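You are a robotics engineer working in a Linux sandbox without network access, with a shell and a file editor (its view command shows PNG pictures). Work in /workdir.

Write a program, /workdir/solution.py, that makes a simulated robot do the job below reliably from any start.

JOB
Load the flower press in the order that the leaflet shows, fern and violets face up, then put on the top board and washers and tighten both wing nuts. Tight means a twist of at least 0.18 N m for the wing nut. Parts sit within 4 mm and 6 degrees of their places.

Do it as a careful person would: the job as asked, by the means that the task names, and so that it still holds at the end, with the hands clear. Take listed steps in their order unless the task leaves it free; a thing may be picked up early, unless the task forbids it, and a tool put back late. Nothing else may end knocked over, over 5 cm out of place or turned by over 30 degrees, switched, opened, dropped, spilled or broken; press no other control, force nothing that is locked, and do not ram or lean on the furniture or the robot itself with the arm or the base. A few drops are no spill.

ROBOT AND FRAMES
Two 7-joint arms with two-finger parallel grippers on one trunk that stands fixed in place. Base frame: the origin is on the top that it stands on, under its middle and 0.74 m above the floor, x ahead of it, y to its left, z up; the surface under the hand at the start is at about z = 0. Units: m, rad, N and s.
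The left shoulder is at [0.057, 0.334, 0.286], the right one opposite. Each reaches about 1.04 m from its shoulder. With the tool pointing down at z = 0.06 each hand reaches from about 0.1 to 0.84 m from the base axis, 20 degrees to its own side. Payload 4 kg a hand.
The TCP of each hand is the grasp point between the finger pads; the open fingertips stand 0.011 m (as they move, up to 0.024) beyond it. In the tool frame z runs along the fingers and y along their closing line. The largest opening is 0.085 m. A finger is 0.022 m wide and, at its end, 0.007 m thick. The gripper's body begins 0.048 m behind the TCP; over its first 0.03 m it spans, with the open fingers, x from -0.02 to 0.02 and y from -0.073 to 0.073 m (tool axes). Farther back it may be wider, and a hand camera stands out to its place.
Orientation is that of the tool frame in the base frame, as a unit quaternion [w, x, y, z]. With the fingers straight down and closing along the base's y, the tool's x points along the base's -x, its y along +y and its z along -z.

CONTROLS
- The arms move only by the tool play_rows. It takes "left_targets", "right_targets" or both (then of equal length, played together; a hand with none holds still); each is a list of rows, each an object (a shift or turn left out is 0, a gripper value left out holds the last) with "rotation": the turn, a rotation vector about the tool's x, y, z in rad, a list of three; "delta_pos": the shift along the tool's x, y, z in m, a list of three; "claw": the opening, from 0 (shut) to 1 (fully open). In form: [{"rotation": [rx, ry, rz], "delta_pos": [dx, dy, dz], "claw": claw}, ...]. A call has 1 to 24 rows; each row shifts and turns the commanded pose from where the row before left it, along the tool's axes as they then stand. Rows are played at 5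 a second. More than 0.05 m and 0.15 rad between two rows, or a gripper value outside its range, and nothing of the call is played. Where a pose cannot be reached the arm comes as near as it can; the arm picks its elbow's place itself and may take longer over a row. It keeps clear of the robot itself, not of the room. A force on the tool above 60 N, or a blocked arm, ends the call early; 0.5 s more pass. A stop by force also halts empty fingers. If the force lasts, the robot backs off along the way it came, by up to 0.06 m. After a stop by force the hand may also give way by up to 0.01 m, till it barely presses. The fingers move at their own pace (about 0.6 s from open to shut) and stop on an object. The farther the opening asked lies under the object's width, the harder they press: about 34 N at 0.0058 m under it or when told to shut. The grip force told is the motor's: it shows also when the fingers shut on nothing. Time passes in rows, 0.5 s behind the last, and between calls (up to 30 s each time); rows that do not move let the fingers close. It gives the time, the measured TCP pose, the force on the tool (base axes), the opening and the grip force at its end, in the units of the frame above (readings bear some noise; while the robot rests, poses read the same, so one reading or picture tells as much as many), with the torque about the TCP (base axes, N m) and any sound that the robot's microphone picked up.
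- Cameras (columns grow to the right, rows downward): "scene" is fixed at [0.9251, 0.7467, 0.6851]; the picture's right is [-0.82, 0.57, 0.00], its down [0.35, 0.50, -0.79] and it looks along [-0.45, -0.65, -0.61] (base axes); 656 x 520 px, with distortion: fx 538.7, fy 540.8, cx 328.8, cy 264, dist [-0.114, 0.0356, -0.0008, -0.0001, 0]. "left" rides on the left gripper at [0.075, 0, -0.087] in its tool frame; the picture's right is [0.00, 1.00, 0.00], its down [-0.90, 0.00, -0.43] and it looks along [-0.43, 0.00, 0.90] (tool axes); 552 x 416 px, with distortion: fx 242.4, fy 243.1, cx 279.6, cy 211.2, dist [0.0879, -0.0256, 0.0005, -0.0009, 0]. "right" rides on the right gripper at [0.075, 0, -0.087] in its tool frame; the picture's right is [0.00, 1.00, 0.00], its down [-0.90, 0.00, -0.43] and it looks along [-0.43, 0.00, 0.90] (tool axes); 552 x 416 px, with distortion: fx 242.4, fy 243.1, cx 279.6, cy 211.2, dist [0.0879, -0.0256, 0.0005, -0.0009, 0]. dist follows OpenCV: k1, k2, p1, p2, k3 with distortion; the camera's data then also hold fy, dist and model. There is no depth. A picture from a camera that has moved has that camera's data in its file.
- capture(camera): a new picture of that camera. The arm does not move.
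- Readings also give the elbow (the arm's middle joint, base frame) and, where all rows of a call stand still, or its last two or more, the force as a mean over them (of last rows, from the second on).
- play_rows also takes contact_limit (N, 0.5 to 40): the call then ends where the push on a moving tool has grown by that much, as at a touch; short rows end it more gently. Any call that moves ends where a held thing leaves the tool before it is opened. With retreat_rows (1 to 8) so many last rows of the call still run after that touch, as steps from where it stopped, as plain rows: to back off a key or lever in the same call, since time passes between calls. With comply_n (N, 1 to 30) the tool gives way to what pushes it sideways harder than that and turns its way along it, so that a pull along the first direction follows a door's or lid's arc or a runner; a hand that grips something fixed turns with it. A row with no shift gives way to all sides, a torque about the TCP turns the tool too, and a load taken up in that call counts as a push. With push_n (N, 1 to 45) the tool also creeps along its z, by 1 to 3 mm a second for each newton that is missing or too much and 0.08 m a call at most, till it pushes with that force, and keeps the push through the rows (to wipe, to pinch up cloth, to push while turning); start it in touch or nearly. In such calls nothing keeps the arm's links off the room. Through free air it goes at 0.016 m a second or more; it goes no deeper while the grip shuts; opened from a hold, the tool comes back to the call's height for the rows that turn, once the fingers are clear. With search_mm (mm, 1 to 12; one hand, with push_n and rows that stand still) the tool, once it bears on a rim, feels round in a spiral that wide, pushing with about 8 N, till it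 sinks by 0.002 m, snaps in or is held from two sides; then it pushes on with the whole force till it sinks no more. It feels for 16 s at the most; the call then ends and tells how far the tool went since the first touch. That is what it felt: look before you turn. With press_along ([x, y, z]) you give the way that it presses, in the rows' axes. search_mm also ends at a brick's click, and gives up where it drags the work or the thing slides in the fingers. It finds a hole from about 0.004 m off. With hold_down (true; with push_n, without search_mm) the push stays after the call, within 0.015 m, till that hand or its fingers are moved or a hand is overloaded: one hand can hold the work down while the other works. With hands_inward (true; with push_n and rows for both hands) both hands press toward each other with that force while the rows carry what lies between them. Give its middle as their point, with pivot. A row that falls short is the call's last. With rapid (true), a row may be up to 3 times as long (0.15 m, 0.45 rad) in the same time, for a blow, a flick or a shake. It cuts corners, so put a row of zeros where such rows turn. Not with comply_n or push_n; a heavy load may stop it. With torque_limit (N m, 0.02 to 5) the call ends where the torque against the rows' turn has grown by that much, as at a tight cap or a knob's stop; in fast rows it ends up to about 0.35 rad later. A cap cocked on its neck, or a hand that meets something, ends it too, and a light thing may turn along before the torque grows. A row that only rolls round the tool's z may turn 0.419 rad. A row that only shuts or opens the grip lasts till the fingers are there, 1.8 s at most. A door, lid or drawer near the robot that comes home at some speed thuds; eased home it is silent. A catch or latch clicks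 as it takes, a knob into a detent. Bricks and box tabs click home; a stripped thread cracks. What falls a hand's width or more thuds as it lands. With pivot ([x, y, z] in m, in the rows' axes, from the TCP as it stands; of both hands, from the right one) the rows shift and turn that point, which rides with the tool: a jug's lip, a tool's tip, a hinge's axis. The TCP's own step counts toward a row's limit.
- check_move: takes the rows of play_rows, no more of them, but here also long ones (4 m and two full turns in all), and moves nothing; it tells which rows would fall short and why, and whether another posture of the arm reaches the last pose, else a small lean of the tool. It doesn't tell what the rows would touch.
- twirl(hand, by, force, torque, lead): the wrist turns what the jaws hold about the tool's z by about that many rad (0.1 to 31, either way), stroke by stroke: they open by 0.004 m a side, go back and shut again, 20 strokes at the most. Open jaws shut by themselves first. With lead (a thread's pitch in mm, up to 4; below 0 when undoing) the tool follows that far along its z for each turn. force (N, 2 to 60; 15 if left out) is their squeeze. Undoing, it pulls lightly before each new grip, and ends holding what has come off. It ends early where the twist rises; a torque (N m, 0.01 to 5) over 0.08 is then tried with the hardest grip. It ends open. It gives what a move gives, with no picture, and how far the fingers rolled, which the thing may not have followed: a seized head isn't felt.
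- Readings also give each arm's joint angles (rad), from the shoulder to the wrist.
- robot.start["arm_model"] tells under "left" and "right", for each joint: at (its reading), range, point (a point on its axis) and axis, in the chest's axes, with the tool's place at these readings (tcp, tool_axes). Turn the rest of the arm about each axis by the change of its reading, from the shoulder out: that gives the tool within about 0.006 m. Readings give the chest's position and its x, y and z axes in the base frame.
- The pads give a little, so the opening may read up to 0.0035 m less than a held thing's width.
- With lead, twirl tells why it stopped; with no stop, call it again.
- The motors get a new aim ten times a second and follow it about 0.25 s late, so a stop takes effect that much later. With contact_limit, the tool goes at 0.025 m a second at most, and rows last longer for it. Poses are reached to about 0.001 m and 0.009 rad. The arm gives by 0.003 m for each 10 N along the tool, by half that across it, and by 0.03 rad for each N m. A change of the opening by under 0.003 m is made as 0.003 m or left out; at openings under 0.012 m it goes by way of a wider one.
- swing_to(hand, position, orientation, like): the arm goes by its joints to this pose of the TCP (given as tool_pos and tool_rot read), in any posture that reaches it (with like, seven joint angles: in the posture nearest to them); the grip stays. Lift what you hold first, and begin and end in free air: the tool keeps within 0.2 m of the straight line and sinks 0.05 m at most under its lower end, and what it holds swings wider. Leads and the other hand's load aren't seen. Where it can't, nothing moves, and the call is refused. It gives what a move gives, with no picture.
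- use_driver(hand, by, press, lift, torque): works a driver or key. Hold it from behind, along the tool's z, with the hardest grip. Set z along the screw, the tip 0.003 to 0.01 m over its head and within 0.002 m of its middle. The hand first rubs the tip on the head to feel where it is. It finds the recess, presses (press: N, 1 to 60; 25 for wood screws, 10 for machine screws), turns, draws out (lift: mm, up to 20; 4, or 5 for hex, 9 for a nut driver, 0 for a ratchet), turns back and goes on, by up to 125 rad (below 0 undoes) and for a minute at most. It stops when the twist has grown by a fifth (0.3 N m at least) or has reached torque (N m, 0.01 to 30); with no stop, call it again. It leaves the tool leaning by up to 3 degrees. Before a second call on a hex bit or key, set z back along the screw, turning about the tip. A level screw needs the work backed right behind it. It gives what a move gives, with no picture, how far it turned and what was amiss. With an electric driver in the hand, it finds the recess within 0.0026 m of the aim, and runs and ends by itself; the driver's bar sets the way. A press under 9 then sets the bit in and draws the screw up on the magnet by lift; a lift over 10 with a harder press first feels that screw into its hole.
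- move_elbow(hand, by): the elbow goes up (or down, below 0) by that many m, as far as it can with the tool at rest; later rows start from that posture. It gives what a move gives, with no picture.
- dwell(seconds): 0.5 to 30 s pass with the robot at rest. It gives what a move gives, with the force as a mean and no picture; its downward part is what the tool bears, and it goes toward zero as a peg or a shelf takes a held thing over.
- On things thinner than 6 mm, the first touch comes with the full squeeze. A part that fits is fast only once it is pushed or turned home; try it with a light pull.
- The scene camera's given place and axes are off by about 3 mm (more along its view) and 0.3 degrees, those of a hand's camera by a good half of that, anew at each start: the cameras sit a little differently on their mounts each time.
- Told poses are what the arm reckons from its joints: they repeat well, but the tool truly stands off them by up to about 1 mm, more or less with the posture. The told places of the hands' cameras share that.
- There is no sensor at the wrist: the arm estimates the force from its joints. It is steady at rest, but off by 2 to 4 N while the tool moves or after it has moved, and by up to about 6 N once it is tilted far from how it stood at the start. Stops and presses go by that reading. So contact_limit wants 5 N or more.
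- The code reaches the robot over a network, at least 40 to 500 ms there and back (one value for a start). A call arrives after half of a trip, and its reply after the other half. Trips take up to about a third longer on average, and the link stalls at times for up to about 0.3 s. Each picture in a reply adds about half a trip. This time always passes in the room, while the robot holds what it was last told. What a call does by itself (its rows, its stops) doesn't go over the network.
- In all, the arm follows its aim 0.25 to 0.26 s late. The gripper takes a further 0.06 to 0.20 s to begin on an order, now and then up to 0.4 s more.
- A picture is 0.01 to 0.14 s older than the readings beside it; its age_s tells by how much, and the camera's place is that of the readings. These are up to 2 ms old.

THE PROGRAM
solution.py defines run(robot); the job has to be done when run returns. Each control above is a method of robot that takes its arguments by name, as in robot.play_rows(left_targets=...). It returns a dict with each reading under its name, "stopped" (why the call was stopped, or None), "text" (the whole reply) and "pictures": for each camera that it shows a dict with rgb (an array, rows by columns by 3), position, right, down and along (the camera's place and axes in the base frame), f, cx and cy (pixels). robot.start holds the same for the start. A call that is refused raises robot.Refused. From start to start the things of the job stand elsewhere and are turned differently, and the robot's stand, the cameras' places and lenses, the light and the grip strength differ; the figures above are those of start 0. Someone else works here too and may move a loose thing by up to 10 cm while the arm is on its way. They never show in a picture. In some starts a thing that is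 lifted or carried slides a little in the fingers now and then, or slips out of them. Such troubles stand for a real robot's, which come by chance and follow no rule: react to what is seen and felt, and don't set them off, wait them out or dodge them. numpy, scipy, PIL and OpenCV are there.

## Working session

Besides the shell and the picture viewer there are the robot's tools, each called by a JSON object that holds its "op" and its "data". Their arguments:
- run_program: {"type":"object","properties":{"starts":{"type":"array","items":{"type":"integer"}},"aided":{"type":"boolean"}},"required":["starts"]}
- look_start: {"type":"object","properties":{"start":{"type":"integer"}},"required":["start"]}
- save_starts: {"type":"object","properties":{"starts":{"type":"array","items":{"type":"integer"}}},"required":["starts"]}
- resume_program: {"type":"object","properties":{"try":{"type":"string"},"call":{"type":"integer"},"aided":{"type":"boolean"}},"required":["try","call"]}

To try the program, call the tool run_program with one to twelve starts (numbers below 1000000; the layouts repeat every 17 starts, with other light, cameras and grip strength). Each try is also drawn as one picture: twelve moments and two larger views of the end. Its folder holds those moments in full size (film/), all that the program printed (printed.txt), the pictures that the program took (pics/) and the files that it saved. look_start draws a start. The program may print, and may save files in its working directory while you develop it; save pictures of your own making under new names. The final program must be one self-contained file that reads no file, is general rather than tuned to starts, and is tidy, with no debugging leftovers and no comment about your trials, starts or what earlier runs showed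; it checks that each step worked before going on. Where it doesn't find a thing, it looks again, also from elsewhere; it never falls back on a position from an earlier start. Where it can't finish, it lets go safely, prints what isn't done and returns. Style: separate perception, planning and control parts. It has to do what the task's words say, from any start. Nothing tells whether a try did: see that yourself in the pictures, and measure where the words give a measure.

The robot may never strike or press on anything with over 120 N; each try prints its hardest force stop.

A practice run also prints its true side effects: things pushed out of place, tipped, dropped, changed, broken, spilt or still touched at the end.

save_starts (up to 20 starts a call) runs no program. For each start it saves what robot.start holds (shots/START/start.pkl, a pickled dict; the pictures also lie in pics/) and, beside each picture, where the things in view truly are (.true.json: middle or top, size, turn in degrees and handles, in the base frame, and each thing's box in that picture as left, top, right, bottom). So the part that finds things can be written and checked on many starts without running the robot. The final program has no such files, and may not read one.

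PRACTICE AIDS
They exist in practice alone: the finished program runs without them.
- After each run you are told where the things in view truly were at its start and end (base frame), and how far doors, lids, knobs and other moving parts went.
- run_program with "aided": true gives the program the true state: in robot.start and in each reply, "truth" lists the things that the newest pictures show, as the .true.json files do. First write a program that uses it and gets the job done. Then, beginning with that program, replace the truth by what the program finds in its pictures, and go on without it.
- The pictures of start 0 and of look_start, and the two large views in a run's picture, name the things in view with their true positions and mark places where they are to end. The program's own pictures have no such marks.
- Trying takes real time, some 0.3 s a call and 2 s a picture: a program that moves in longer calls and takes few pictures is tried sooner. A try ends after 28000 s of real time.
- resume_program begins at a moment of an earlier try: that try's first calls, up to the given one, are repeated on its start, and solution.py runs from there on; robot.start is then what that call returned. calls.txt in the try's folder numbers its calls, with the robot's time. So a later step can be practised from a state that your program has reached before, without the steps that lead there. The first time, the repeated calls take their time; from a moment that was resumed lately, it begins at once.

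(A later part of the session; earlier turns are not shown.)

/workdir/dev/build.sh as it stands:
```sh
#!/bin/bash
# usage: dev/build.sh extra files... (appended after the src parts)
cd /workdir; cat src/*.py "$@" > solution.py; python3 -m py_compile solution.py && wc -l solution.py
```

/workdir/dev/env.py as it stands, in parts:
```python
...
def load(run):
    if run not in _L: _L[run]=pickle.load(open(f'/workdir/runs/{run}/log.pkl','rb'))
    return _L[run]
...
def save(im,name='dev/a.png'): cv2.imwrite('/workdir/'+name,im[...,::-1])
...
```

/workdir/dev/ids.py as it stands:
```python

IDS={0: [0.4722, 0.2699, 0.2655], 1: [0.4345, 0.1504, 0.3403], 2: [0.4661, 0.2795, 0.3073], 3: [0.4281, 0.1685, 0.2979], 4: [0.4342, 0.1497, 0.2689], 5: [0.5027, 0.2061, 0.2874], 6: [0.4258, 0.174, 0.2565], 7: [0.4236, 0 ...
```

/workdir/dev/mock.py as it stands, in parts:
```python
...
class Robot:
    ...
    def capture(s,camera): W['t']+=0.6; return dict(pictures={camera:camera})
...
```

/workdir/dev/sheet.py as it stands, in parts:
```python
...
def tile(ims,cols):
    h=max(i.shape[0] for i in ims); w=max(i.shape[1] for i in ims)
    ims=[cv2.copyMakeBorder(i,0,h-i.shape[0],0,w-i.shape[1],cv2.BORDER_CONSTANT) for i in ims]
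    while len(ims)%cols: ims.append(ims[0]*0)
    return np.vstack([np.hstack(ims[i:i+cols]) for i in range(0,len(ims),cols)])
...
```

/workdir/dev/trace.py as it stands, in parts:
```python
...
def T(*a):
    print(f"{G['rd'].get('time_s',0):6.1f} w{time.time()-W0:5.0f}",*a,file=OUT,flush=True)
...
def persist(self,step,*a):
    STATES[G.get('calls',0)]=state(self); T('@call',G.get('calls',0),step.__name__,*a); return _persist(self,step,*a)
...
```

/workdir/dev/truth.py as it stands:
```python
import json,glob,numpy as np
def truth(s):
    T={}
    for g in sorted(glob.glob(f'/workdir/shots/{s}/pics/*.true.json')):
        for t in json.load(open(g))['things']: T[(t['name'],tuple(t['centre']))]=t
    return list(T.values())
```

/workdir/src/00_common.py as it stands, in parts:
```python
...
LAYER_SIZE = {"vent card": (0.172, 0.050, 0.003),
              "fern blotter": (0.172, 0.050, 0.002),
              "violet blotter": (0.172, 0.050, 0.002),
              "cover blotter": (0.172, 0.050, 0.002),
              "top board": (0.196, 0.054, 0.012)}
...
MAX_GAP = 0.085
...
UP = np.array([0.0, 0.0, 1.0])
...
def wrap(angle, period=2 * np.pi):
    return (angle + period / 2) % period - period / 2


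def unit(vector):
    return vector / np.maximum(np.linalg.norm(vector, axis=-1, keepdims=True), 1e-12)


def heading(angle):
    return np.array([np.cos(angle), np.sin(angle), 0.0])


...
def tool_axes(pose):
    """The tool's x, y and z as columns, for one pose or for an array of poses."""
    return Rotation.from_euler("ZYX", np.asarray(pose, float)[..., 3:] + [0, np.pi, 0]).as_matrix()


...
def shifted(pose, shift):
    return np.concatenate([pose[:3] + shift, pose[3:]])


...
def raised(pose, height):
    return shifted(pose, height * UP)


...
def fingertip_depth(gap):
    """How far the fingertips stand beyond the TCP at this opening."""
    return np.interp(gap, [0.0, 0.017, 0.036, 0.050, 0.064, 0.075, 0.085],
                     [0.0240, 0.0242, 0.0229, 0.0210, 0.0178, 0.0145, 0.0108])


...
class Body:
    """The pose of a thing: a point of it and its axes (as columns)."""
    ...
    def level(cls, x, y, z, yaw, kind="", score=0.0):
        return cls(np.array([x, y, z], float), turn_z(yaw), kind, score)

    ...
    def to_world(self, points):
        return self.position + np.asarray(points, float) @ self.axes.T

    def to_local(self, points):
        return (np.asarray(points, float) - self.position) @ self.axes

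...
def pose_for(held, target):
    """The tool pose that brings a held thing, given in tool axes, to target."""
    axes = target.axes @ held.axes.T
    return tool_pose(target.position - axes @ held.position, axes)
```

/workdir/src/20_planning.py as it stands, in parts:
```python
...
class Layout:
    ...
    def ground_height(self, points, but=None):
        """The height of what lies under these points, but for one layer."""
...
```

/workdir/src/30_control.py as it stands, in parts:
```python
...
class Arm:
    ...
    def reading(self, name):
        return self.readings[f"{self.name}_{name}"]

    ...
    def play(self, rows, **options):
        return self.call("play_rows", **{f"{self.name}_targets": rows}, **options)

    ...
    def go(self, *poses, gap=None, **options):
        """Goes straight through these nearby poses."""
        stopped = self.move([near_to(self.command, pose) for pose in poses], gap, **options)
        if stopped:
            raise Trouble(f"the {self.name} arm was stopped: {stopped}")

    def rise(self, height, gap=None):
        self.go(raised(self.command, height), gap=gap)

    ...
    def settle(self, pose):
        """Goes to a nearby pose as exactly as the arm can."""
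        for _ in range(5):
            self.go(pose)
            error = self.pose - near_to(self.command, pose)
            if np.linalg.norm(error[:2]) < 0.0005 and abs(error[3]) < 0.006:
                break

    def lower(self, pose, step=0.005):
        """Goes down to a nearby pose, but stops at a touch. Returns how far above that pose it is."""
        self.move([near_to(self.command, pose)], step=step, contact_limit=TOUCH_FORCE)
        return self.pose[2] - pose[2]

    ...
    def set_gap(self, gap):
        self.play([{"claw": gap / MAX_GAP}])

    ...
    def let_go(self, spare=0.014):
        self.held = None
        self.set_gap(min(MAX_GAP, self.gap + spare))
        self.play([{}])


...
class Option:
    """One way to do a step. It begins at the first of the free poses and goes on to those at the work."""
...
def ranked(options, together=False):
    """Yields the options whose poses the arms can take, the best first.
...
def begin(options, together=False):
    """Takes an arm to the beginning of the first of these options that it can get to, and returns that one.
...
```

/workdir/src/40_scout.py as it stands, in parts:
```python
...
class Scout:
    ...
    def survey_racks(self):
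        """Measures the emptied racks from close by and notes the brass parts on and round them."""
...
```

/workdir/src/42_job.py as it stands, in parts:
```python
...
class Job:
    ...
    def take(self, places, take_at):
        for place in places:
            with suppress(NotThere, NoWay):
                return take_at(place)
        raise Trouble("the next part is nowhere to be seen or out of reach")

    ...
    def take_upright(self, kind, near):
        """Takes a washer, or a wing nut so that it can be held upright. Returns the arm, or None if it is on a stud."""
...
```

```bash
cd /workdir && cat > dev/exp7.py <<'EOF'

# ---- dev: thin things on the bare table ----
def which():
    p=np.array(G['job'].scout.robot.start['left_tool_pos']); return min(IDS,key=lambda s:np.linalg.norm(p-IDS[s]))
KIND={0:'cover blotter',3:'washer',5:'cover blotter',4:'washer'}
def st(arm): return f"z{arm.pose[2]*1000:.1f} g{arm.gap*1000:.1f} f{arm.reading('finger_force')} Fz{arm.reading('wrist_force')[2]}"
def where(arm,kind,spot):
    r=arm.robot.capture(camera=arm.name); ts=[t for t in r['truth'] if t['name']==kind]
    return min(ts,key=lambda t:np.linalg.norm(np.array(t['centre'])[:2]-spot[:2]))
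def variant(arm,kind,spot,yaw0,pitch,pre,mode,spare=0.008):
    w=0.05 if kind in LAYER_SIZE else 0.018
    t=where(arm,kind,spot); c=np.array(t['centre']); spot[:2]=c[:2]
    yaw=yaw0+wrap(np.radians(t['yaw'])-yaw0,np.pi) if kind in LAYER_SIZE else yaw0
    pose=np.array([c[0],c[1],0,yaw,pitch,0]); A=tool_axes(pose)
    corner=A@[0,0,fingertip_depth(w+spare)]; 
    if pitch: corner=min([A@[s*0.011,0,fingertip_depth(w+spare)] for s in (1,-1)],key=lambda p:p[2])
    back=heading(yaw)*(corner@heading(yaw))
    if pitch: back=back-np.sign((corner-A[:,2]*fingertip_depth(w+spare))@heading(yaw))*heading(yaw)*0.001
    pose=shifted(pose,-back-corner[2]*UP)
    arm.go(raised(pose,0.03),gap=w+spare); arm.settle(raised(pose,0.012)); arm.lower(raised(pose,0.003)); arm.lower(raised(pose,-0.009),step=0.0015)
    log=[f"touch {(arm.pose[2]-pose[2])*1000:.1f} "+st(arm)]
    kw={}
    if pre>0.1: kw=dict(push_n=pre); arm.play([{}]*4,**kw); arm.command=arm.pose
    else: arm.go(raised(arm.command,fingertip_depth(w)-fingertip_depth(w+spare)-pre))
    log.append('pre '+st(arm))
    gaps={'steps':[w+0.004,w+0.0008,w-0.0024,0],'soft':[w+0.003,w-0.0005],'soft2':[w+0.002,w-0.0015],'full':[0]}[mode]
    for g in gaps:
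        arm.play([{'claw':g/MAX_GAP},{},{}],**kw); log.append(f"[{g*1000:.1f}] "+st(arm))
        if arm.gap<w-0.005: break
    if kw: arm.command=arm.pose
    ok=False
    if abs(arm.gap-w)<0.004:
        arm.go(raised(arm.pose,0.006),raised(arm.pose,0.03)); log.append('up '+st(arm))
        arm.play([{}]*3); t=where(arm,kind,spot); ok=t['centre'][2]>0.012; log.append(f"z{t['centre'][2]} tilt{t['tilt']}")
        if ok and mode.startswith('soft'):
            arm.play([{'claw':0.0},{},{}]); t=where(arm,kind,spot); log.append('hard '+st(arm)+f" z{t['centre'][2]} tilt{t['tilt']}")
        arm.go(raised(pose,0.006)); arm.set_gap(w+0.01)
    else:
        arm.go(raised(arm.pose,0.006))
    arm.go(raised(pose,0.06),gap=w+0.02)
    T('###',kind,'OK ' if ok else 'BAD',f"pitch {np.degrees(pitch):.0f} pre {pre} {mode}:",' | '.join(log))
    print('OK ' if ok else 'bad',end=' ')
def main(robot):
    job=Job(robot); job.persist(job.prepare); h=job.hands; L=job.layout; kind=KIND[which()]
    if kind=='washer':
        job.scout.survey_racks(); arm=job.take_upright('washer',np.array([0.5,0,0]))
    else: arm=job.take([l for l in L.layers if l.kind==kind],h.take_layer)
    n=unit(L.leaflet.axes[:,2]*[1,1,0]); best=None
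    cands=[np.array([x,y,0.]) for x in np.arange(0.25,0.72,0.02) for y in np.arange(-0.4,0.41,0.02)]
    def free(p,yaw):
        pts=Body.level(*p,yaw).to_world([(a,b,0) for a in np.linspace(-0.11,0.11,9) for b in np.linspace(-0.05,0.05,5)])
        return L.ground_height(pts).max()<=0 and L.leaflet.to_local(p)[2]>0.12 and np.linalg.norm(p-L.press.position)>0.13
    poses=[(np.linalg.norm(p-[0.5,0.1*arm.side,0]),p,pose_for(arm.held,Body.level(*p[:2],0.014,y))) for p in cands for y in np.radians([0,45,90,135,180,225,270,315]) if free(p,y)]
    poses.sort(key=lambda q:q[0])
    o=begin(ranked([Option(arm,[raised(q,0.08)],[q],300*c,detail=p) for c,p,q in poses[:60]])); arm.go(o.work[0]); arm.let_go(); arm.rise(0.05); spot=o.detail.copy(); yaw0=arm.command[3]
    V=[(0,0.001,'steps'),(0,0.003,'steps'),(0,0.006,'steps'),(0,7,'steps'),(0,20,'steps'),(0,0.001,'soft'),(0,0.003,'soft'),(0,0.003,'soft2'),(0,0.003,'full'),(0,0.0,'steps'),
       (0.2,0.001,'steps'),(0.2,0.004,'steps'),(0.5,0.001,'steps'),(0.5,0.004,'steps'),(0.2,0.002,'soft'),(0.5,0.002,'soft')]
    for pitch,pre,mode in V:
        try: variant(arm,kind,spot,yaw0,pitch,pre,mode)
        except Trouble as e: T('### trouble',e); arm.command=arm.pose; arm.rise(0.04,gap=0.07)
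G['main']=main
EOF
dev/build.sh dev/trace.py dev/ids.py dev/exp7.py; sed -n '/^class Layout/,/^class Planner/p' src/20_planning.py
```

```text
2703 solution.py
class Layout:
    """What is known of the table, as far as the hands have to keep clear of it."""
    press: Body = None
    leaflet: Body = None
    racks: list = field(default_factory=list)
    layers: list = field(default_factory=list)      # those that still lie about
    stack: list = field(default_factory=list)       # the kinds of those on the press
    fitted: list = field(default_factory=list)      # (kind, end) of the brass parts on the studs
    pegs: list = field(default_factory=list)        # the tops of the washers' pegs
    floor: float = 0.0                              # the hands stay above this height

    @property
    def stack_top(self):
        return BASE_SIZE[2] + sum(LAYER_SIZE[kind][2] - SETTLING for kind in self.stack)

    @property
    def top_of_press(self):
        if not self.stack:
            return self.press
        return Body.level(*self.press.position[:2], self.stack_top, self.press.yaw, self.stack[-1])

    def seat(self, kind, underside, end=None, turned=0.0):
        """The pose of a layer over both studs, or of a brass part over the one at that end."""
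        if kind in LAYER_SIZE:
            return Body.level(*self.press.position[:2], underside + LAYER_SIZE[kind][2], self.press.yaw + turned, kind)
        return Body.level(*studs_of(self.press)[end][:2], underside, self.press.yaw + turned, kind)

    def free_ends(self, kind):
        return [end for end in (0, 1) if (kind, end) not in self.fitted]

    def note_if_seated(self, thing):
        """Notes a thing that has been found in its place on the press. Returns whether it is there."""
        if thing.kind in LAYER_SIZE:
            offsets = thing.seen_from(self.seat(thing.kind, self.stack_top))
            seated = np.abs(offsets.position).max() < 0.005 and abs(offsets.axes[0, 0]) > np.cos(0.06)
            self.stack += [thing.kind] * int(seated)
            return seated
        ends = [end for end in (0, 1) if thing.tilt < 0.3 and apart(thing, self.seat(thing.kind, 0.0, end)) < 0.005]
        self.fitted += [(thing.kind, end) for end in ends]
        return bool(ends)

    def space_of(self, kind, end):
        """The corners of the space that a washer or a wing nut takes up on a stud, however it is turned."""
        foot = ring(WASHER_RADIUS + 0.001, self.stack_top - STUD_TOP + WASHER_THICKNESS / 2)
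        wings = [ring(NUT_SPAN / 2 + 0.001, height - FREE_RUN) for height in (NUT_HEIGHT, 0.005)]
        return studs_of(self.press)[end] + np.vstack([foot, *wings * (kind == "wing nut")])

    def fitted_spaces(self):
        return [self.space_of(kind, end) for kind, end in self.fitted]

    def overhang(self, point):
        """How far a point lies outside the part of the table that the racks and the press mark out."""
        corners = np.vstack([corners_of(box) for box in (*self.racks, self.press)])[:, :2].astype(np.float32)
        return -cv2.pointPolygonTest(cv2.convexHull(corners), tuple(point[:2]), True)

    def settled(self, part, eye):
        """A brass part as seen from eye, put level if it nearly is, and moved along the ray onto what bears it."""
        part = Body(part.position, turn_z(part.yaw) if part.tilt < 0.15 else part.axes, part.kind, part.score)
        corners = corners_of(part)
        gaps = [(corners[:, 2] - self.ground_height(corners)).min()]
        gaps += [part.position[2] - PEG_COLLAR] * (part.kind == "washer")
        gap, ray = min(gaps, key=abs), middle_of(part) - eye
        part.position = part.position - ray * gap / ray[2] * (abs(gap) < 0.0035)
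        return part

    def ground_height(self, points, but=None):
        """The height of what lies under these points, but for one layer."""
        boxes = [(rack, RACK_SIZE) for rack in self.racks] + [(self.press, BASE_SIZE)]
        boxes += [(rack.moved([RAILS_MIDDLE + side * RAIL_SPACING / 2, 0, RAIL_TOP - RACK_SIZE[2]], np.zeros(3)),
                   (RAIL_WIDTH, RACK_SIZE[1])) for rack in self.racks for side in (1, -1)]
        boxes += [(layer, LAYER_SIZE[layer.kind]) for layer in self.layers if layer is not but]
        boxes += [(self.top_of_press, BOX_SIZE[self.top_of_press.kind])]
        boxes += [(Body(top, np.eye(3)), (0.011, 0.011)) for top in [*self.pegs, *studs_of(self.press)]]
        boxes += [(Body.level(*space.mean(axis=0)[:2], space[:, 2].max(), 0), np.ptp(space, axis=0))
                  for space in self.fitted_spaces()]
        height = np.zeros(points.shape[:-1])
        for box, size in boxes:
            over = (np.abs(box.to_local(points)[..., :2]) < np.array(size[:2]) / 2 + 0.0008).all(axis=-1)
            height = np.maximum(height, over * box.position[2])
        return height


@dataclass
class Planner:
```

{"op": "run_program", "data": {"starts": [0,3,5,4], "aided": true}}

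```text
start 0: the program ran to its end; ended at 332 s after 287 calls; force stops 0; side effects: none; picture: runs/032_start0/film.png
truly, at the start (base frame, m): press base middle [0.45, 0.08, 0.032], turned 90.0 degrees; vent card middle [0.584, -0.146, 0.016], turned 92.0 degrees; fern blotter middle [0.439, 0.335, 0.015], turned 97.0 degrees; cover blotter middle [0.42, -0.152, 0.015], turned 92.0 degrees; vent card middle [0.338, -0.156, 0.016], turned 92.0 degrees; violet blotter middle [0.502, -0.149, 0.015], turned 92.0 degrees; cover blotter middle [0.601, 0.356, 0.015], turned 97.0 degrees; vent card middle [0.52, 0.345, 0.016], turned 97.0 degrees; top board middle [0.357, 0.324, 0.02], turned 97.0 degrees; washer middle [0.426, -0.286, 0.015], turned 92.0 degrees; washer middle [0.422, 0.468, 0.015], turned 97.0 degrees; wing nut middle [0.496, -0.302, 0.013], turned 64.0 degrees; wing nut middle [0.502, 0.478, 0.016], turned -173.0 degrees; left sheet rack middle [0.462, -0.177, 0.009], turned 92.0 degrees; right sheet rack middle [0.476, 0.366, 0.009], turned 97.0 degrees; flower press leaflet middle [0.175, -0.016, 0.133], turned 92.0 degrees
truly, at the end (base frame, m): press base middle [0.45, 0.08, 0.032], turned 90.0 degrees; vent card middle [0.584, -0.146, 0.016], turned 92.0 degrees; fern blotter middle [0.439, 0.335, 0.015], turned 97.0 degrees; cover blotter middle [0.633, 0.041, 0.001], turned 124.0 degrees; vent card middle [0.338, -0.156, 0.016], turned 92.0 degrees; violet blotter middle [0.502, -0.149, 0.015], turned 92.0 degrees; cover blotter middle [0.601, 0.356, 0.015], turned 97.0 degrees; vent card middle [0.52, 0.345, 0.016], turned 97.0 degrees; top board middle [0.357, 0.324, 0.02], turned 97.0 degrees; washer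 middle [0.422, 0.468, 0.015], turned 97.0 degrees; wing nut middle [0.502, 0.478, 0.016], turned -173.0 degrees; left sheet rack middle [0.462, -0.177, 0.009], turned 92.0 degrees; right sheet rack middle [0.476, 0.366, 0.009], turned 97.0 degrees
bad bad bad bad bad bad OK  OK  OK  OK  OK  robot time 332.1 cpu 7 pics 32

start 3: the program ran to its end; ended at 255 s after 184 calls; force stops 0; side effects: none; picture: runs/032_start3/film.png
truly, at the start (base frame, m): press base middle [0.45, -0.02, 0.032], turned 90.0 degrees; vent card middle [0.598, -0.289, 0.016], turned 80.0 degrees; fern blotter middle [0.431, 0.245, 0.015], turned 96.0 degrees; cover blotter middle [0.437, -0.26, 0.015], turned 80.0 degrees; vent card middle [0.356, -0.246, 0.016], turned 80.0 degrees; violet blotter middle [0.518, -0.274, 0.015], turned 80.0 degrees; cover blotter middle [0.595, 0.263, 0.015], turned 96.0 degrees; vent card middle [0.513, 0.254, 0.016], turned 96.0 degrees; top board middle [0.35, 0.237, 0.02], turned 96.0 degrees; washer middle [0.414, -0.392, 0.015], turned 80.0 degrees; washer middle [0.418, 0.379, 0.015], turned 96.0 degrees; wing nut middle [0.515, -0.401, 0.013], turned 78.0 degrees; wing nut middle [0.497, 0.387, 0.016], turned -174.0 degrees; right sheet rack middle [0.469, 0.276, 0.009], turned 96.0 degrees; left sheet rack middle [0.473, -0.293, 0.009], turned 80.0 degrees; flower press leaflet middle [0.17, -0.014, 0.133], turned 92.0 degrees
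truly, at the end (base frame, m): 
bad bad bad bad bad bad bad bad (t['centre']); spot[:2]=c[:2]
  File "solution.py", line 2651, in where
    return min(ts,key=lambda t:np.linalg.norm(np.array(t['centre'])[:2]-spot[:2]))
ValueError: min() iterable argument is empty

robot time 254.4 cpu 13 pics 29

start 5: the program ran to its end; ended at 407 s after 278 calls; force stops 0; side effects: none; picture: runs/032_start5/film.png
truly, at the start (base frame, m): press base middle [0.418, -0.006, 0.032], turned 112.0 degrees; vent card middle [0.353, -0.261, 0.016], turned 43.0 degrees; fern blotter middle [0.599, 0.203, 0.015], turned 48.0 degrees; cover blotter middle [0.242, -0.141, 0.015], turned 43.0 degrees; vent card middle [0.186, -0.08, 0.016], turned 43.0 degrees; violet blotter middle [0.298, -0.201, 0.015], turned 43.0 degrees; cover blotter middle [0.722, 0.094, 0.015], turned 48.0 degrees; vent card middle [0.66, 0.149, 0.016], turned 48.0 degrees; top board middle [0.538, 0.258, 0.02], turned 48.0 degrees; washer middle [0.144, -0.233, 0.015], turned 43.0 degrees; washer middle [0.689, 0.303, 0.015], turned 48.0 degrees; wing nut middle [0.199, -0.291, 0.016], turned 133.0 degrees; wing nut middle [0.749, 0.249, 0.016], turned 138.0 degrees; right sheet rack middle [0.647, 0.195, 0.009], turned 48.0 degrees; flower press leaflet middle [0.227, 0.2, 0.133], turned 42.0 degrees; left sheet rack middle [0.251, -0.188, 0.009], turned 43.0 degrees
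truly, at the end (base frame, m): press base middle [0.418, -0.006, 0.032], turned 112.0 degrees; vent card middle [0.353, -0.261, 0.016], turned 43.0 degrees; fern blotter middle [0.599, 0.203, 0.015], turned 48.0 degrees; cover blotter middle [0.242, -0.141, 0.015], turned 43.0 degrees; vent card middle [0.186, -0.08, 0.016], turned 43.0 degrees; violet blotter middle [0.298, -0.201, 0.015], turned 43.0 degrees; cover blotter middle [0.564, 0.036, 0.001], turned -46.0 degrees; vent card middle [0.66, 0.149, 0.016], turned 48.0 degrees; top board middle [0.538, 0.258, 0.02], turned 48.0 degrees; washer middle [0.144, -0.233, 0.015], turned 43.0 degrees; washer middle [0.689, 0.303, 0.015], turned 48.0 degrees; wing nut middle [0.199, -0.291, 0.016], turned 133.0 degrees; wing nut middle [0.749, 0.249, 0.016], turned 138.0 degrees; right sheet rack middle [0.647, 0.195, 0.009], turned 48.0 degrees; flower press leaflet middle [0.227, 0.2, 0.133], turned 42.0 degrees; left sheet rack middle [0.251, -0.188, 0.009], turned 43.0 degrees
bad bad bad bad OK  OK  OK  OK  OK  OK  robot time 406.6 cpu 7 pics 33

start 4: the program ran to its end; ended at 339 s after 286 calls; force stops 0; side effects: none; picture: runs/032_start4/film.png
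truly, at the start (base frame, m): press base middle [0.45, -0.02, 0.032], turned 90.0 degrees; vent card middle [0.608, -0.248, 0.016], turned 94.0 degrees; fern blotter middle [0.418, 0.235, 0.015], turned 83.0 degrees; cover blotter middle [0.444, -0.26, 0.015], turned 94.0 degrees; vent card middle [0.362, -0.266, 0.016], turned 94.0 degrees; violet blotter middle [0.526, -0.254, 0.015], turned 94.0 degrees; cover blotter middle [0.581, 0.216, 0.015], turned 83.0 degrees; vent card middle [0.499, 0.226, 0.016], turned 83.0 degrees; top board middle [0.336, 0.245, 0.02], turned 83.0 degrees; washer middle [0.455, -0.394, 0.015], turned 94.0 degrees; washer middle [0.434, 0.368, 0.015], turned 83.0 degrees; wing nut middle [0.525, -0.402, 0.013], turned -34.0 degrees; wing nut middle [0.514, 0.359, 0.016], turned 173.0 degrees; right sheet rack middle [0.462, 0.256, 0.009], turned 83.0 degrees; left sheet rack middle [0.487, -0.283, 0.009], turned 94.0 degrees; flower press leaflet middle [0.169, -0.026, 0.133], turned 89.0 degrees
truly, at the end (base frame, m): press base middle [0.45, -0.02, 0.032], turned 90.0 degrees; vent card middle [0.608, -0.248, 0.016], turned 94.0 degrees; fern blotter middle [0.418, 0.235, 0.015], turned 83.0 degrees; cover blotter middle [0.444, -0.26, 0.015], turned 94.0 degrees; vent card middle [0.362, -0.266, 0.016], turned 94.0 degrees; violet blotter middle [0.526, -0.254, 0.015], turned 94.0 degrees; cover blotter middle [0.581, 0.216, 0.015], turned 83.0 degrees; vent card middle [0.499, 0.226, 0.016], turned 83.0 degrees; top board middle [0.336, 0.245, 0.02], turned 83.0 degrees; washer middle [0.455, -0.394, 0.015], turned 94.0 degrees; washer middle [0.599, 0.072, 0.008], turned 0.0 degrees; wing nut middle [0.525, -0.402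, 0.013], turned -34.0 degrees; wing nut middle [0.514, 0.359, 0.016], turned 173.0 degrees; right sheet rack middle [0.462, 0.256, 0.009], turned 83.0 degrees; left sheet rack middle [0.487, -0.283, 0.009], turned 94.0 degrees; flower press leaflet middle [0.169, -0.026, 0.133], turned 89.0 degrees
bad bad bad bad bad bad bad bad bad bad bad bad bad bad bad robot time 338.9 cpu 13 pics 36
```

```bash
cd /workdir && for s in 0 5 4; do echo == $s; grep "###" runs/032_start$s/trace.txt | sed 's/.*### //; s/cover blotter//; s/washer//' | cut -c1-330; done
```

```text
== 0
 BAD pitch 0 pre 0.001 steps: touch -0.2 z18.9 g57.6 f0.6 Fz1.4 | pre z19.8 g57.6 f0.1 Fz0.9 | [54.0] z19.9 g53.6 f0.0 Fz0.8 | [50.8] z20.5 g50.8 f0.1 Fz2.2 | [47.6] z23.1 g44.8 f0.8 Fz5.8
trouble the right arm was stopped: stopped in row 1 (right hand): the held thing left the tool; the commanded pose is now the measured one
 BAD pitch 0 pre 0.006 steps: touch -0.0 z19.1 g58.0 f0.4 Fz2.9 | pre z18.9 g58.8 f1.8 Fz8.1 | [54.0] z19.6 g55.2 f1.1 Fz8.2 | [50.8] z20.6 g49.6 f1.4 Fz9.1 | [47.6] z23.3 g44.4 f3.7 Fz11.3
trouble the right arm was stopped: stopped in row 1 (right hand): the held thing left the tool; the commanded pose is now the measured one
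 BAD pitch 0 pre 20 steps: touch -0.1 z19.0 g58.0 f0.0 Fz1.4 | pre z17.0 g64.8 f13.4 Fz19.6 | [54.0] z21.4 g50.0 f0.0 Fz3.2 | [50.8] z21.8 g50.8 f0.8 Fz3.6 | [47.6] z21.5 g49.6 f5.8 Fz19.5 | [0.0] z25.1 g0.0 f24.5 Fz19.8
 BAD pitch 0 pre 0.001 soft: touch -0.2 z18.9 g58.4 f0.1 Fz2.7 | pre z19.0 g58.0 f0.1 Fz2.1 | [53.0] z20.1 g53.2 f0.1 Fz3.1 | [49.5] z20.8 g49.6 f1.1 Fz4.9 | up z50.3 g49.2 f0.0 Fz0.1 | z0.001 tilt0
 BAD pitch 0 pre 0.003 soft: touch -0.2 z18.9 g58.4 f0.8 Fz3.3 | pre z18.9 g58.4 f0.5 Fz4.6 | [53.0] z19.9 g54.0 f0.8 Fz6.7 | [49.5] z20.7 g51.2 f1.3 Fz7.8 | up z49.3 g50.4 f0.0 Fz0.4 | z0.001 tilt0
 BAD pitch 0 pre 0.003 soft2: touch -0.1 z19.0 g58.4 f0.1 Fz2.7 | pre z18.9 g58.4 f0.4 Fz3.7 | [52.0] z20.2 g52.4 f0.7 Fz5.3 | [48.5] z22.6 g46.8 f1.6 Fz7.3 | up z51.7 g49.2 f0.0 Fz0.9 | z0.001 tilt0
trouble the right arm was stopped: stopped in row 1 (right hand): the held thing left the tool; the commanded pose is now the measured one
trouble the right arm was stopped: stopped in row 1 (right hand): the held thing left the tool; the commanded pose is now the measured one
 OK  pitch 11 pre 0.001 steps: touch -0.2 z20.8 g58.0 f0.0 Fz1.1 | pre z21.6 g58.0 f0.1 Fz-0.2 | [54.0] z21.7 g54.0 f0.0 Fz0.0 | [50.8] z22.1 g51.2 f0.0 Fz1.2 | [47.6] z22.5 g50.0 f19.0 Fz2.8 | [0.0] z22.5 g50.0 f32.4 Fz2.8 | up z51.8 g50.0 f32.9 Fz0.1 | z0.031 tilt0
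 OK  pitch 11 pre 0.004 steps: touch -0.3 z20.7 g58.4 f0.1 Fz3.0 | pre z20.7 g58.4 f0.2 Fz5.6 | [54.0] z21.6 g54.0 f0.7 Fz5.5 | [50.8] z22.0 g51.2 f1.5 Fz6.5 | [47.6] z22.4 g50.0 f19.6 Fz8.2 | [0.0] z22.5 g50.0 f33.2 Fz8.0 | up z49.4 g50.0 f32.7 Fz0.9 | z0.028 tilt0
trouble the right arm was stopped: stopped in row 2 (right hand): the held thing left the tool; the commanded pose is now the measured one
 OK  pitch 29 pre 0.004 steps: touch -0.2 z21.9 g58.4 f0.0 Fz2.2 | pre z21.9 g58.4 f0.7 Fz4.2 | [54.0] z23.1 g51.6 f1.2 Fz4.8 | [50.8] z23.1 g51.6 f0.5 Fz4.9 | [47.6] z23.6 g50.0 f19.1 Fz5.8 | [0.0] z23.6 g50.0 f33.3 Fz5.1 | up z51.2 g50.0 f32.8 Fz-0.1 | z0.029 tilt0
 OK  pitch 11 pre 0.002 soft: touch -0.2 z20.8 g58.4 f0.2 Fz3.1 | pre z20.8 g58.4 f0.6 Fz3.0 | [53.0] z21.7 g53.6 f0.0 Fz3.6 | [49.5] z22.4 g50.0 f0.6 Fz5.3 | up z51.5 g50.0 f0.6 Fz1.8 | z0.03 tilt0 | hard z51.5 g50.0 f29.2 Fz1.8 z0.03 tilt0
 OK  pitch 29 pre 0.002 soft: touch -0.2 z21.9 g58.4 f0.1 Fz2.2 | pre z21.9 g58.4 f0.3 Fz1.6 | [53.0] z22.7 g53.6 f0.2 Fz3.3 | [49.5] z23.3 g50.0 f6.7 Fz4.4 | up z52.5 g50.0 f6.5 Fz0.7 | z0.03 tilt0 | hard z52.8 g50.0 f31.0 Fz0.8 z0.03 tilt0
== 5
trouble the left arm was stopped: stopped in row 1 (left hand): the held thing left the tool; the commanded pose is now the measured one
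trouble the left arm was stopped: stopped in row 1 (left hand): the held thing left the tool; the commanded pose is now the measured one
trouble the left arm was stopped: stopped in row 1 (left hand): the held thing left the tool; the commanded pose is now the measured one
trouble the left arm was stopped: stopped in row 1 (left hand): the held thing left the tool; the commanded pose is now the measured one
 BAD pitch 0 pre 20 steps: touch 0.3 z19.4 g58.3 f0.1 Fz1.0 | pre z19.4 g56.7 f5.9 Fz20.2 | [54.0] z19.9 g54.2 f6.3 Fz20.6 | [50.8] z22.6 g48.4 f0.4 Fz3.7 | [47.6] z21.2 g48.0 f5.1 Fz18.4 | [0.0] z25.4 g0.0 f33.3 Fz19.6
 BAD pitch 0 pre 0.001 soft: touch 0.3 z19.4 g58.0 f0.1 Fz1.1 | pre z20.2 g58.0 f0.0 Fz0.2 | [53.0] z20.4 g52.7 f0.0 Fz0.4 | [49.5] z21.0 g49.9 f0.6 Fz1.1 | up z51.3 g49.9 f0.0 Fz0.5 | z0.001 tilt0
 BAD pitch 0 pre 0.003 soft: touch 0.1 z19.2 g58.0 f0.0 Fz0.4 | pre z19.2 g58.0 f0.2 Fz2.0 | [53.0] z20.7 g52.1 f0.5 Fz3.9 | [49.5] z22.3 g48.4 f1.5 Fz5.3 | up z52.0 g48.0 f0.1 Fz-1.5 | z0.001 tilt0
 BAD pitch 0 pre 0.003 soft2: touch 0.4 z19.5 g58.0 f0.8 Fz0.2 | pre z19.4 g58.0 f0.3 Fz1.8 | [52.0] z20.9 g50.5 f1.2 Fz3.6 | [48.5] z23.1 g46.8 f0.8 Fz7.1 | up z52.3 g49.6 f0.1 Fz-1.4 | z0.001 tilt0
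trouble the left arm was stopped: stopped in row 1 (left hand): the held thing left the tool; the commanded pose is now the measured one
trouble the left arm was stopped: stopped in row 1 (left hand): the held thing left the tool; the commanded pose is now the measured one
 OK  pitch 11 pre 0.001 steps: touch 0.2 z21.1 g58.3 f0.2 Fz0.4 | pre z22.0 g58.3 f0.1 Fz-0.7 | [54.0] z22.0 g54.2 f0.0 Fz-0.6 | [50.8] z22.4 g51.2 f0.1 Fz0.4 | [47.6] z22.8 g49.9 f16.3 Fz1.7 | [0.0] z22.9 g49.9 f41.7 Fz1.8 | up z52.7 g49.9 f41.9 Fz-1.0 | z0.03 tilt0
 OK  pitch 11 pre 0.004 steps: touch 0.1 z21.0 g58.3 f0.3 Fz0.7 | pre z21.0 g58.3 f0.7 Fz3.3 | [54.0] z22.4 g52.4 f0.2 Fz4.6 | [50.8] z22.9 g49.9 f4.8 Fz5.3 | [47.6] z22.6 g49.9 f20.2 Fz5.1 | [0.0] z22.7 g49.9 f41.8 Fz5.5 | up z50.7 g49.9 f41.3 Fz-0.7 | z0.029 tilt0
 OK  pitch 29 pre 0.001 steps: touch 0.2 z22.3 g58.3 f0.3 Fz-0.2 | pre z22.9 g58.3 f0.0 Fz-1.0 | [54.0] z23.1 g54.2 f0.1 Fz-0.9 | [50.8] z23.4 g51.2 f0.1 Fz0.2 | [47.6] z23.9 g49.9 f16.5 Fz1.8 | [0.0] z24.0 g49.9 f41.9 Fz1.8 | up z54.1 g49.9 f41.9 Fz0.5 | z0.031 tilt0
 OK  pitch 29 pre 0.004 steps: touch 0.1 z22.2 g58.3 f0.3 Fz0.9 | pre z22.1 g58.3 f0.1 Fz4.1 | [54.0] z23.2 g52.7 f1.5 Fz5.8 | [50.8] z23.7 g49.9 f32.1 Fz8.3 | [47.6] z23.7 g49.9 f20.4 Fz7.1 | [0.0] z23.8 g49.9 f42.1 Fz7.0 | up z52.2 g49.9 f42.2 Fz-0.3 | z0.029 tilt0
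 OK  pitch 11 pre 0.002 soft: touch 0.1 z21.0 g58.3 f0.4 Fz0.0 | pre z21.0 g58.3 f0.2 Fz-0.3 | [53.0] z22.2 g53.6 f0.2 Fz1.8 | [49.5] z22.7 g49.9 f1.1 Fz3.2 | up z52.9 g49.9 f1.6 Fz-0.1 | z0.031 tilt0 | hard z52.6 g49.9 f38.3 Fz-0.1 z0.031 tilt0
 OK  pitch 29 pre 0.002 soft: touch 0.1 z22.2 g58.3 f0.1 Fz0.0 | pre z22.2 g58.3 f0.2 Fz-0.3 | [53.0] z23.1 g53.6 f0.8 Fz2.5 | [49.5] z23.6 g49.9 f1.6 Fz2.7 | up z53.7 g49.9 f1.1 Fz0.5 | z0.031 tilt0 | hard z53.2 g49.9 f43.8 Fz-0.3 z0.03 tilt0
== 4
trouble the left arm was stopped: stopped in row 1 (left hand): the held thing left the tool; the commanded pose is now the measured one
 BAD pitch 0 pre 0.003 steps: touch 1.8 z25.4 g25.8 f0.0 Fz2.7 | pre z25.4 g25.5 f0.1 Fz5.5 | [22.0] z25.5 g22.4 f0.2 Fz6.0 | [18.8] z25.6 g19.0 f0.1 Fz9.3 | [15.6] z25.7 g16.3 f0.2 Fz6.7 | [0.0] z25.4 g1.7 f9.3 Fz8.2
 BAD pitch 0 pre 0.006 steps: touch 1.7 z25.3 g25.8 f0.0 Fz3.8 | pre z25.2 g25.8 f0.0 Fz11.5 | [22.0] z25.4 g22.4 f0.0 Fz11.5 | [18.8] z25.8 g19.0 f0.0 Fz11.8 | [15.6] z25.8 g15.3 f0.0 Fz8.7 | [0.0] z25.4 g1.7 f16.1 Fz9.2
 BAD pitch 0 pre 7 steps: touch 1.8 z25.4 g25.8 f0.0 Fz3.2 | pre z25.4 g25.8 f0.1 Fz7.7 | [22.0] z25.6 g22.1 f0.5 Fz7.9 | [18.8] z25.7 g18.7 f0.1 Fz6.8 | [15.6] z25.8 g15.6 f0.0 Fz7.0 | [0.0] z25.5 g1.7 f15.9 Fz6.1
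 BAD pitch 0 pre 20 steps: touch 1.8 z25.4 g25.8 f0.3 Fz2.9 | pre z25.1 g26.9 f1.7 Fz19.3 | [22.0] z25.4 g23.1 f1.3 Fz21.0 | [18.8] z25.2 g20.1 f0.5 Fz20.0 | [15.6] z25.7 g16.0 f0.1 Fz1.8 | [0.0] z25.5 g1.7 f15.8 Fz21.0
 BAD pitch 0 pre 0.001 soft: touch 1.8 z25.4 g25.8 f0.1 Fz3.7 | pre z25.4 g25.8 f0.1 Fz3.5 | [21.0] z25.5 g21.1 f0.5 Fz5.1 | [17.5] z25.8 g18.0 f0.7 Fz4.8 | up z55.6 g17.7 f0.0 Fz1.7 | z0.008 tilt90
 BAD pitch 0 pre 0.003 soft: touch 1.8 z25.4 g25.5 f0.0 Fz2.7 | pre z25.4 g25.5 f0.1 Fz5.6 | [21.0] z25.5 g21.1 f0.9 Fz7.3 | [17.5] z25.7 g16.7 f0.0 Fz5.9 | up z52.9 g17.3 f0.1 Fz1.0 | z0.008 tilt90
 BAD pitch 0 pre 0.003 soft2: touch 1.7 z25.3 g25.8 f0.0 Fz2.5 | pre z25.3 g25.8 f0.0 Fz5.8 | [20.0] z25.6 g20.7 f1.2 Fz6.8 | [16.5] z25.8 g16.0 f0.0 Fz6.2 | up z52.8 g16.0 f0.0 Fz-0.1 | z0.008 tilt90
 BAD pitch 0 pre 0.003 full: touch 1.7 z25.3 g26.5 f0.1 Fz3.1 | pre z25.2 g26.5 f0.3 Fz5.9 | [0.0] z25.4 g1.7 f15.8 Fz6.6
 BAD pitch 0 pre 0.0 steps: touch 1.7 z25.3 g25.8 f0.1 Fz2.7 | pre z25.3 g25.8 f0.1 Fz2.2 | [22.0] z25.5 g22.1 f0.6 Fz3.1 | [18.8] z25.6 g19.0 f0.0 Fz1.8 | [15.6] z25.7 g16.0 f0.3 Fz2.1 | [0.0] z25.6 g1.7 f16.3 Fz1.8
 BAD pitch 11 pre 0.001 steps: touch 1.6 z26.9 g25.8 f0.1 Fz1.7 | pre z26.9 g25.8 f0.1 Fz1.3 | [22.0] z27.1 g22.4 f0.4 Fz1.9 | [18.8] z27.2 g19.7 f0.3 Fz2.7 | [15.6] z27.3 g15.3 f0.0 Fz2.5 | [0.0] z27.0 g1.7 f15.9 Fz3.5
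 BAD pitch 11 pre 0.004 steps: touch 1.9 z27.2 g25.8 f0.0 Fz3.8 | pre z27.1 g25.8 f0.3 Fz8.6 | [22.0] z26.9 g22.4 f0.1 Fz7.9 | [18.8] z27.1 g18.0 f0.0 Fz7.0 | [15.6] z27.2 g16.0 f0.0 Fz7.4 | [0.0] z27.2 g1.7 f15.9 Fz6.1
 BAD pitch 29 pre 0.001 steps: touch 1.5 z27.5 g25.8 f0.1 Fz0.1 | pre z27.5 g25.8 f0.1 Fz0.0 | [22.0] z27.6 g22.1 f0.4 Fz2.2 | [18.8] z27.7 g18.4 f0.0 Fz2.1 | [15.6] z27.8 g15.3 f0.1 Fz1.4 | [0.0] z27.6 g1.7 f15.9 Fz0.9
 BAD pitch 29 pre 0.004 steps: touch 1.4 z27.4 g25.8 f0.0 Fz0.4 | pre z27.3 g25.8 f0.0 Fz4.4 | [22.0] z27.4 g22.8 f0.0 Fz4.7 | [18.8] z27.6 g19.0 f0.0 Fz4.1 | [15.6] z27.8 g16.3 f0.5 Fz5.5 | [0.0] z27.7 g1.7 f15.8 Fz5.7
 BAD pitch 11 pre 0.002 soft: touch 1.6 z26.9 g25.8 f0.0 Fz1.6 | pre z26.9 g25.8 f0.0 Fz3.2 | [21.0] z27.2 g21.1 f1.1 Fz5.9 | [17.5] z27.3 g16.7 f0.0 Fz4.4 | up z56.5 g17.3 f0.1 Fz-0.2 | z0.008 tilt90
 BAD pitch 29 pre 0.002 soft: touch 1.6 z27.6 g25.8 f0.1 Fz3.0 | pre z27.6 g25.8 f0.0 Fz4.3 | [21.0] z27.5 g21.8 f1.3 Fz5.2 | [17.5] z27.7 g17.3 f0.1 Fz4.2 | up z56.5 g17.3 f0.0 Fz-0.6 | z0.008 tilt90
```

```bash
cd /workdir && for s in 3; do echo == $s; grep "###" runs/032_start$s/trace.txt | sed 's/.*### //; s/cover blotter//; s/washer//' | cut -c1-330; done; grep -n "lower\|###" runs/032_start4/trace.txt | sed -n 2,6p | cut -c1-200; python3 -c "
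exec(open('dev/env.py').read())
for run in ('032_start3','032_start4'):
    L=load(run); ims=[]
    for i,e in enumerate(L):
        t=[(t['centre'],t['tilt']) for t in e[1].get('truth',[]) if t['name']=='washer']
        if i>=len(L)-(12 if run[-1]=='3' else 18): print(run,i,e[0],t)
L=load('032_start4'); 
save(tile([L[i][1]['pictures'][L[i][0]]['rgb'] for i in (15,16)]+[load('032_start3')[i][1]['pictures'][load('032_start3')[i][0]]['rgb'] for i in (-2,-1)],2))
"
```

```text
== 3
 BAD pitch 0 pre 0.001 steps: touch 0.4 z24.0 g26.4 f0.7 Fz1.9 | pre z24.0 g26.4 f0.1 Fz1.9 | [22.0] z24.2 g22.4 f0.0 Fz3.0 | [18.8] z24.4 g18.4 f0.0 Fz3.1 | [15.6] z24.1 g16.3 f0.0 Fz3.9 | [0.0] z23.8 g1.6 f36.6 Fz3.4
 BAD pitch 0 pre 0.003 steps: touch 0.6 z24.2 g25.9 f0.1 Fz2.3 | pre z24.1 g25.9 f0.1 Fz5.1 | [22.0] z23.9 g22.4 f0.2 Fz6.6 | [18.8] z24.1 g19.5 f0.1 Fz5.7 | [15.6] z24.1 g15.7 f0.1 Fz5.8 | [0.0] z24.1 g1.6 f37.1 Fz7.2
 BAD pitch 0 pre 0.006 steps: touch 0.3 z23.9 g25.9 f0.0 Fz2.4 | pre z23.8 g25.9 f0.5 Fz9.6 | [22.0] z24.1 g23.2 f0.4 Fz10.8 | [18.8] z24.2 g19.5 f0.1 Fz10.4 | [15.6] z24.5 g12.8 f0.5 Fz9.8
 BAD pitch 0 pre 7 steps: touch 0.2 z23.8 g26.4 f0.6 Fz2.0 | pre z23.8 g26.9 f0.9 Fz8.3 | [22.0] z24.0 g22.4 f0.6 Fz8.1 | [18.8] z24.1 g18.9 f0.0 Fz7.5 | [15.6] z24.0 g16.0 f0.0 Fz6.8 | [0.0] z23.8 g1.6 f37.2 Fz8.1
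 BAD pitch 0 pre 20 steps: touch 0.3 z23.9 g25.9 f0.1 Fz1.2 | pre z23.6 g26.9 f3.1 Fz20.4 | [22.0] z24.1 g19.2 f2.0 Fz20.3 | [18.8] z24.1 g19.2 f2.3 Fz20.2 | [15.6] z24.2 g14.4 f3.9 Fz20.5 | [0.0] z24.0 g1.6 f36.9 Fz19.9
 BAD pitch 0 pre 0.001 soft: touch 0.2 z23.8 g25.9 f0.1 Fz2.0 | pre z23.8 g25.9 f0.0 Fz1.6 | [21.0] z24.0 g20.8 f0.1 Fz3.6 | [17.5] z24.2 g16.3 f3.6 Fz4.3 | up z53.7 g16.0 f3.3 Fz-0.5 | z0.001 tilt180
 BAD pitch 0 pre 0.003 soft: touch 0.3 z23.9 g25.6 f0.1 Fz1.0 | pre z23.9 g25.6 f0.6 Fz3.9 | [21.0] z24.1 g20.3 f0.2 Fz4.3 | [17.5] z24.2 g17.6 f0.3 Fz5.7 | up z52.1 g17.6 f0.1 Fz-0.1 | z0.001 tilt180
 BAD pitch 0 pre 0.003 soft2: touch 0.3 z23.9 g26.4 f0.0 Fz2.0 | pre z23.9 g26.9 f0.9 Fz4.9 | [20.0] z24.2 g20.3 f0.1 Fz4.9 | [16.5] z24.0 g16.3 f0.2 Fz5.7 | up z51.4 g16.3 f0.0 Fz2.3 | z0.001 tilt180
trouble the left arm was stopped: stopped in row 1 (left hand): the held thing left the tool; the commanded pose is now the measured one
35:  99.7 w  138 lower left [610.   62.   26.6][180.   0.   0.] -> -0.0005 err [ 0.5 -0.  -0.5][0.  0.  0.1] F[2.1, 0.1, 2.8]
36: 101.4 w  140 lower left [610.   62.   14.6][180.   0.   0.] -> 0.0109 err [ 0.3 -0.4 10.9][-0.1  0.1  0.1] F[1.5, 0.1, 3.5]
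38: 108.9 w  153 ### trouble the left arm was stopped: stopped in row 1 (left hand): the held thing left the tool; the commanded pose is now the measured one
40: 113.4 w  160 lower left [610.   64.   26.6][180.   0.   0.] -> -0.0010 err [-0.4  0.6 -1. ][0.1 0.1 0.2] F[0.4, -1.2, 2.4]
41: 115.0 w  162 lower left [610.   64.   14.6][180.   0.   0.] -> 0.0108 err [ 0.   0.3 10.8][ 0.   0.1 -0. ] F[-1.1, -1.6, 2.7]
032_start3 17 left [([0.414, -0.392, 0.015], 0), ([0.569, 0.043, 0.008], 90)]
032_start3 18 left [([0.414, -0.392, 0.015], 0), ([0.567, 0.044, 0.008], 90)]
032_start3 19 left [([0.414, -0.392, 0.015], 0), ([0.567, 0.044, 0.008], 90)]
032_start3 20 left [([0.414, -0.392, 0.015], 0), ([0.567, 0.045, 0.008], 90)]
032_start3 21 left [([0.414, -0.392, 0.015], 0), ([0.557, 0.047, 0.001], 180)]
032_start3 22 left [([0.414, -0.392, 0.015], 0), ([0.557, 0.046, 0.001], 180)]
032_start3 23 left [([0.414, -0.392, 0.015], 0), ([0.557, 0.046, 0.001], 180)]
032_start3 24 left [([0.414, -0.392, 0.015], 0), ([0.557, 0.046, 0.001], 180)]
032_start3 25 left [([0.414, -0.392, 0.015], 0), ([0.557, 0.046, 0.001], 180)]
032_start3 26 left [([0.414, -0.392, 0.015], 0), ([0.557, 0.047, 0.001], 180)]
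032_start3 27 left [([0.414, -0.392, 0.015], 0), ([0.557, 0.047, 0.001], 180)]
032_start3 28 left []
032_start4 18 left [([0.455, -0.394, 0.015], 0), ([0.606, 0.066, 0.008], 90)]
032_start4 19 left [([0.455, -0.394, 0.015], 0), ([0.603, 0.066, 0.008], 90)]
032_start4 20 left [([0.455, -0.394, 0.015], 0), ([0.604, 0.065, 0.008], 90)]
032_start4 21 left [([0.455, -0.394, 0.015], 0), ([0.604, 0.065, 0.008], 90)]
032_start4 22 left [([0.455, -0.394, 0.015], 0), ([0.604, 0.065, 0.008], 90)]
032_start4 23 left [([0.455, -0.394, 0.015], 0), ([0.604, 0.065, 0.008], 90)]
032_start4 24 left [([0.455, -0.394, 0.015], 0), ([0.604, 0.065, 0.008], 90)]
032_start4 25 left [([0.455, -0.394, 0.015], 0), ([0.604, 0.065, 0.008], 90)]
032_start4 26 left [([0.455, -0.394, 0.015], 0), ([0.604, 0.065, 0.008], 90)]
032_start4 27 left [([0.455, -0.394, 0.015], 0), ([0.604, 0.065, 0.008], 90)]
032_start4 28 left [([0.455, -0.394, 0.015], 0), ([0.602, 0.067, 0.008], 90)]
032_start4 29 left [([0.455, -0.394, 0.015], 0), ([0.603, 0.068, 0.008], 90)]
032_start4 30 left [([0.455, -0.394, 0.015], 0), ([0.602, 0.068, 0.008], 90)]
032_start4 31 left [([0.455, -0.394, 0.015], 0), ([0.601, 0.069, 0.008], 90)]
032_start4 32 left [([0.455, -0.394, 0.015], 0), ([0.599, 0.072, 0.008], 90)]
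032_start4 33 left [([0.455, -0.394, 0.015], 0), ([0.599, 0.072, 0.008], 90)]
032_start4 34 left [([0.455, -0.394, 0.015], 0), ([0.599, 0.072, 0.008], 90)]
032_start4 35 left [([0.455, -0.394, 0.015], 0), ([0.599, 0.072, 0.008], 90)]
```

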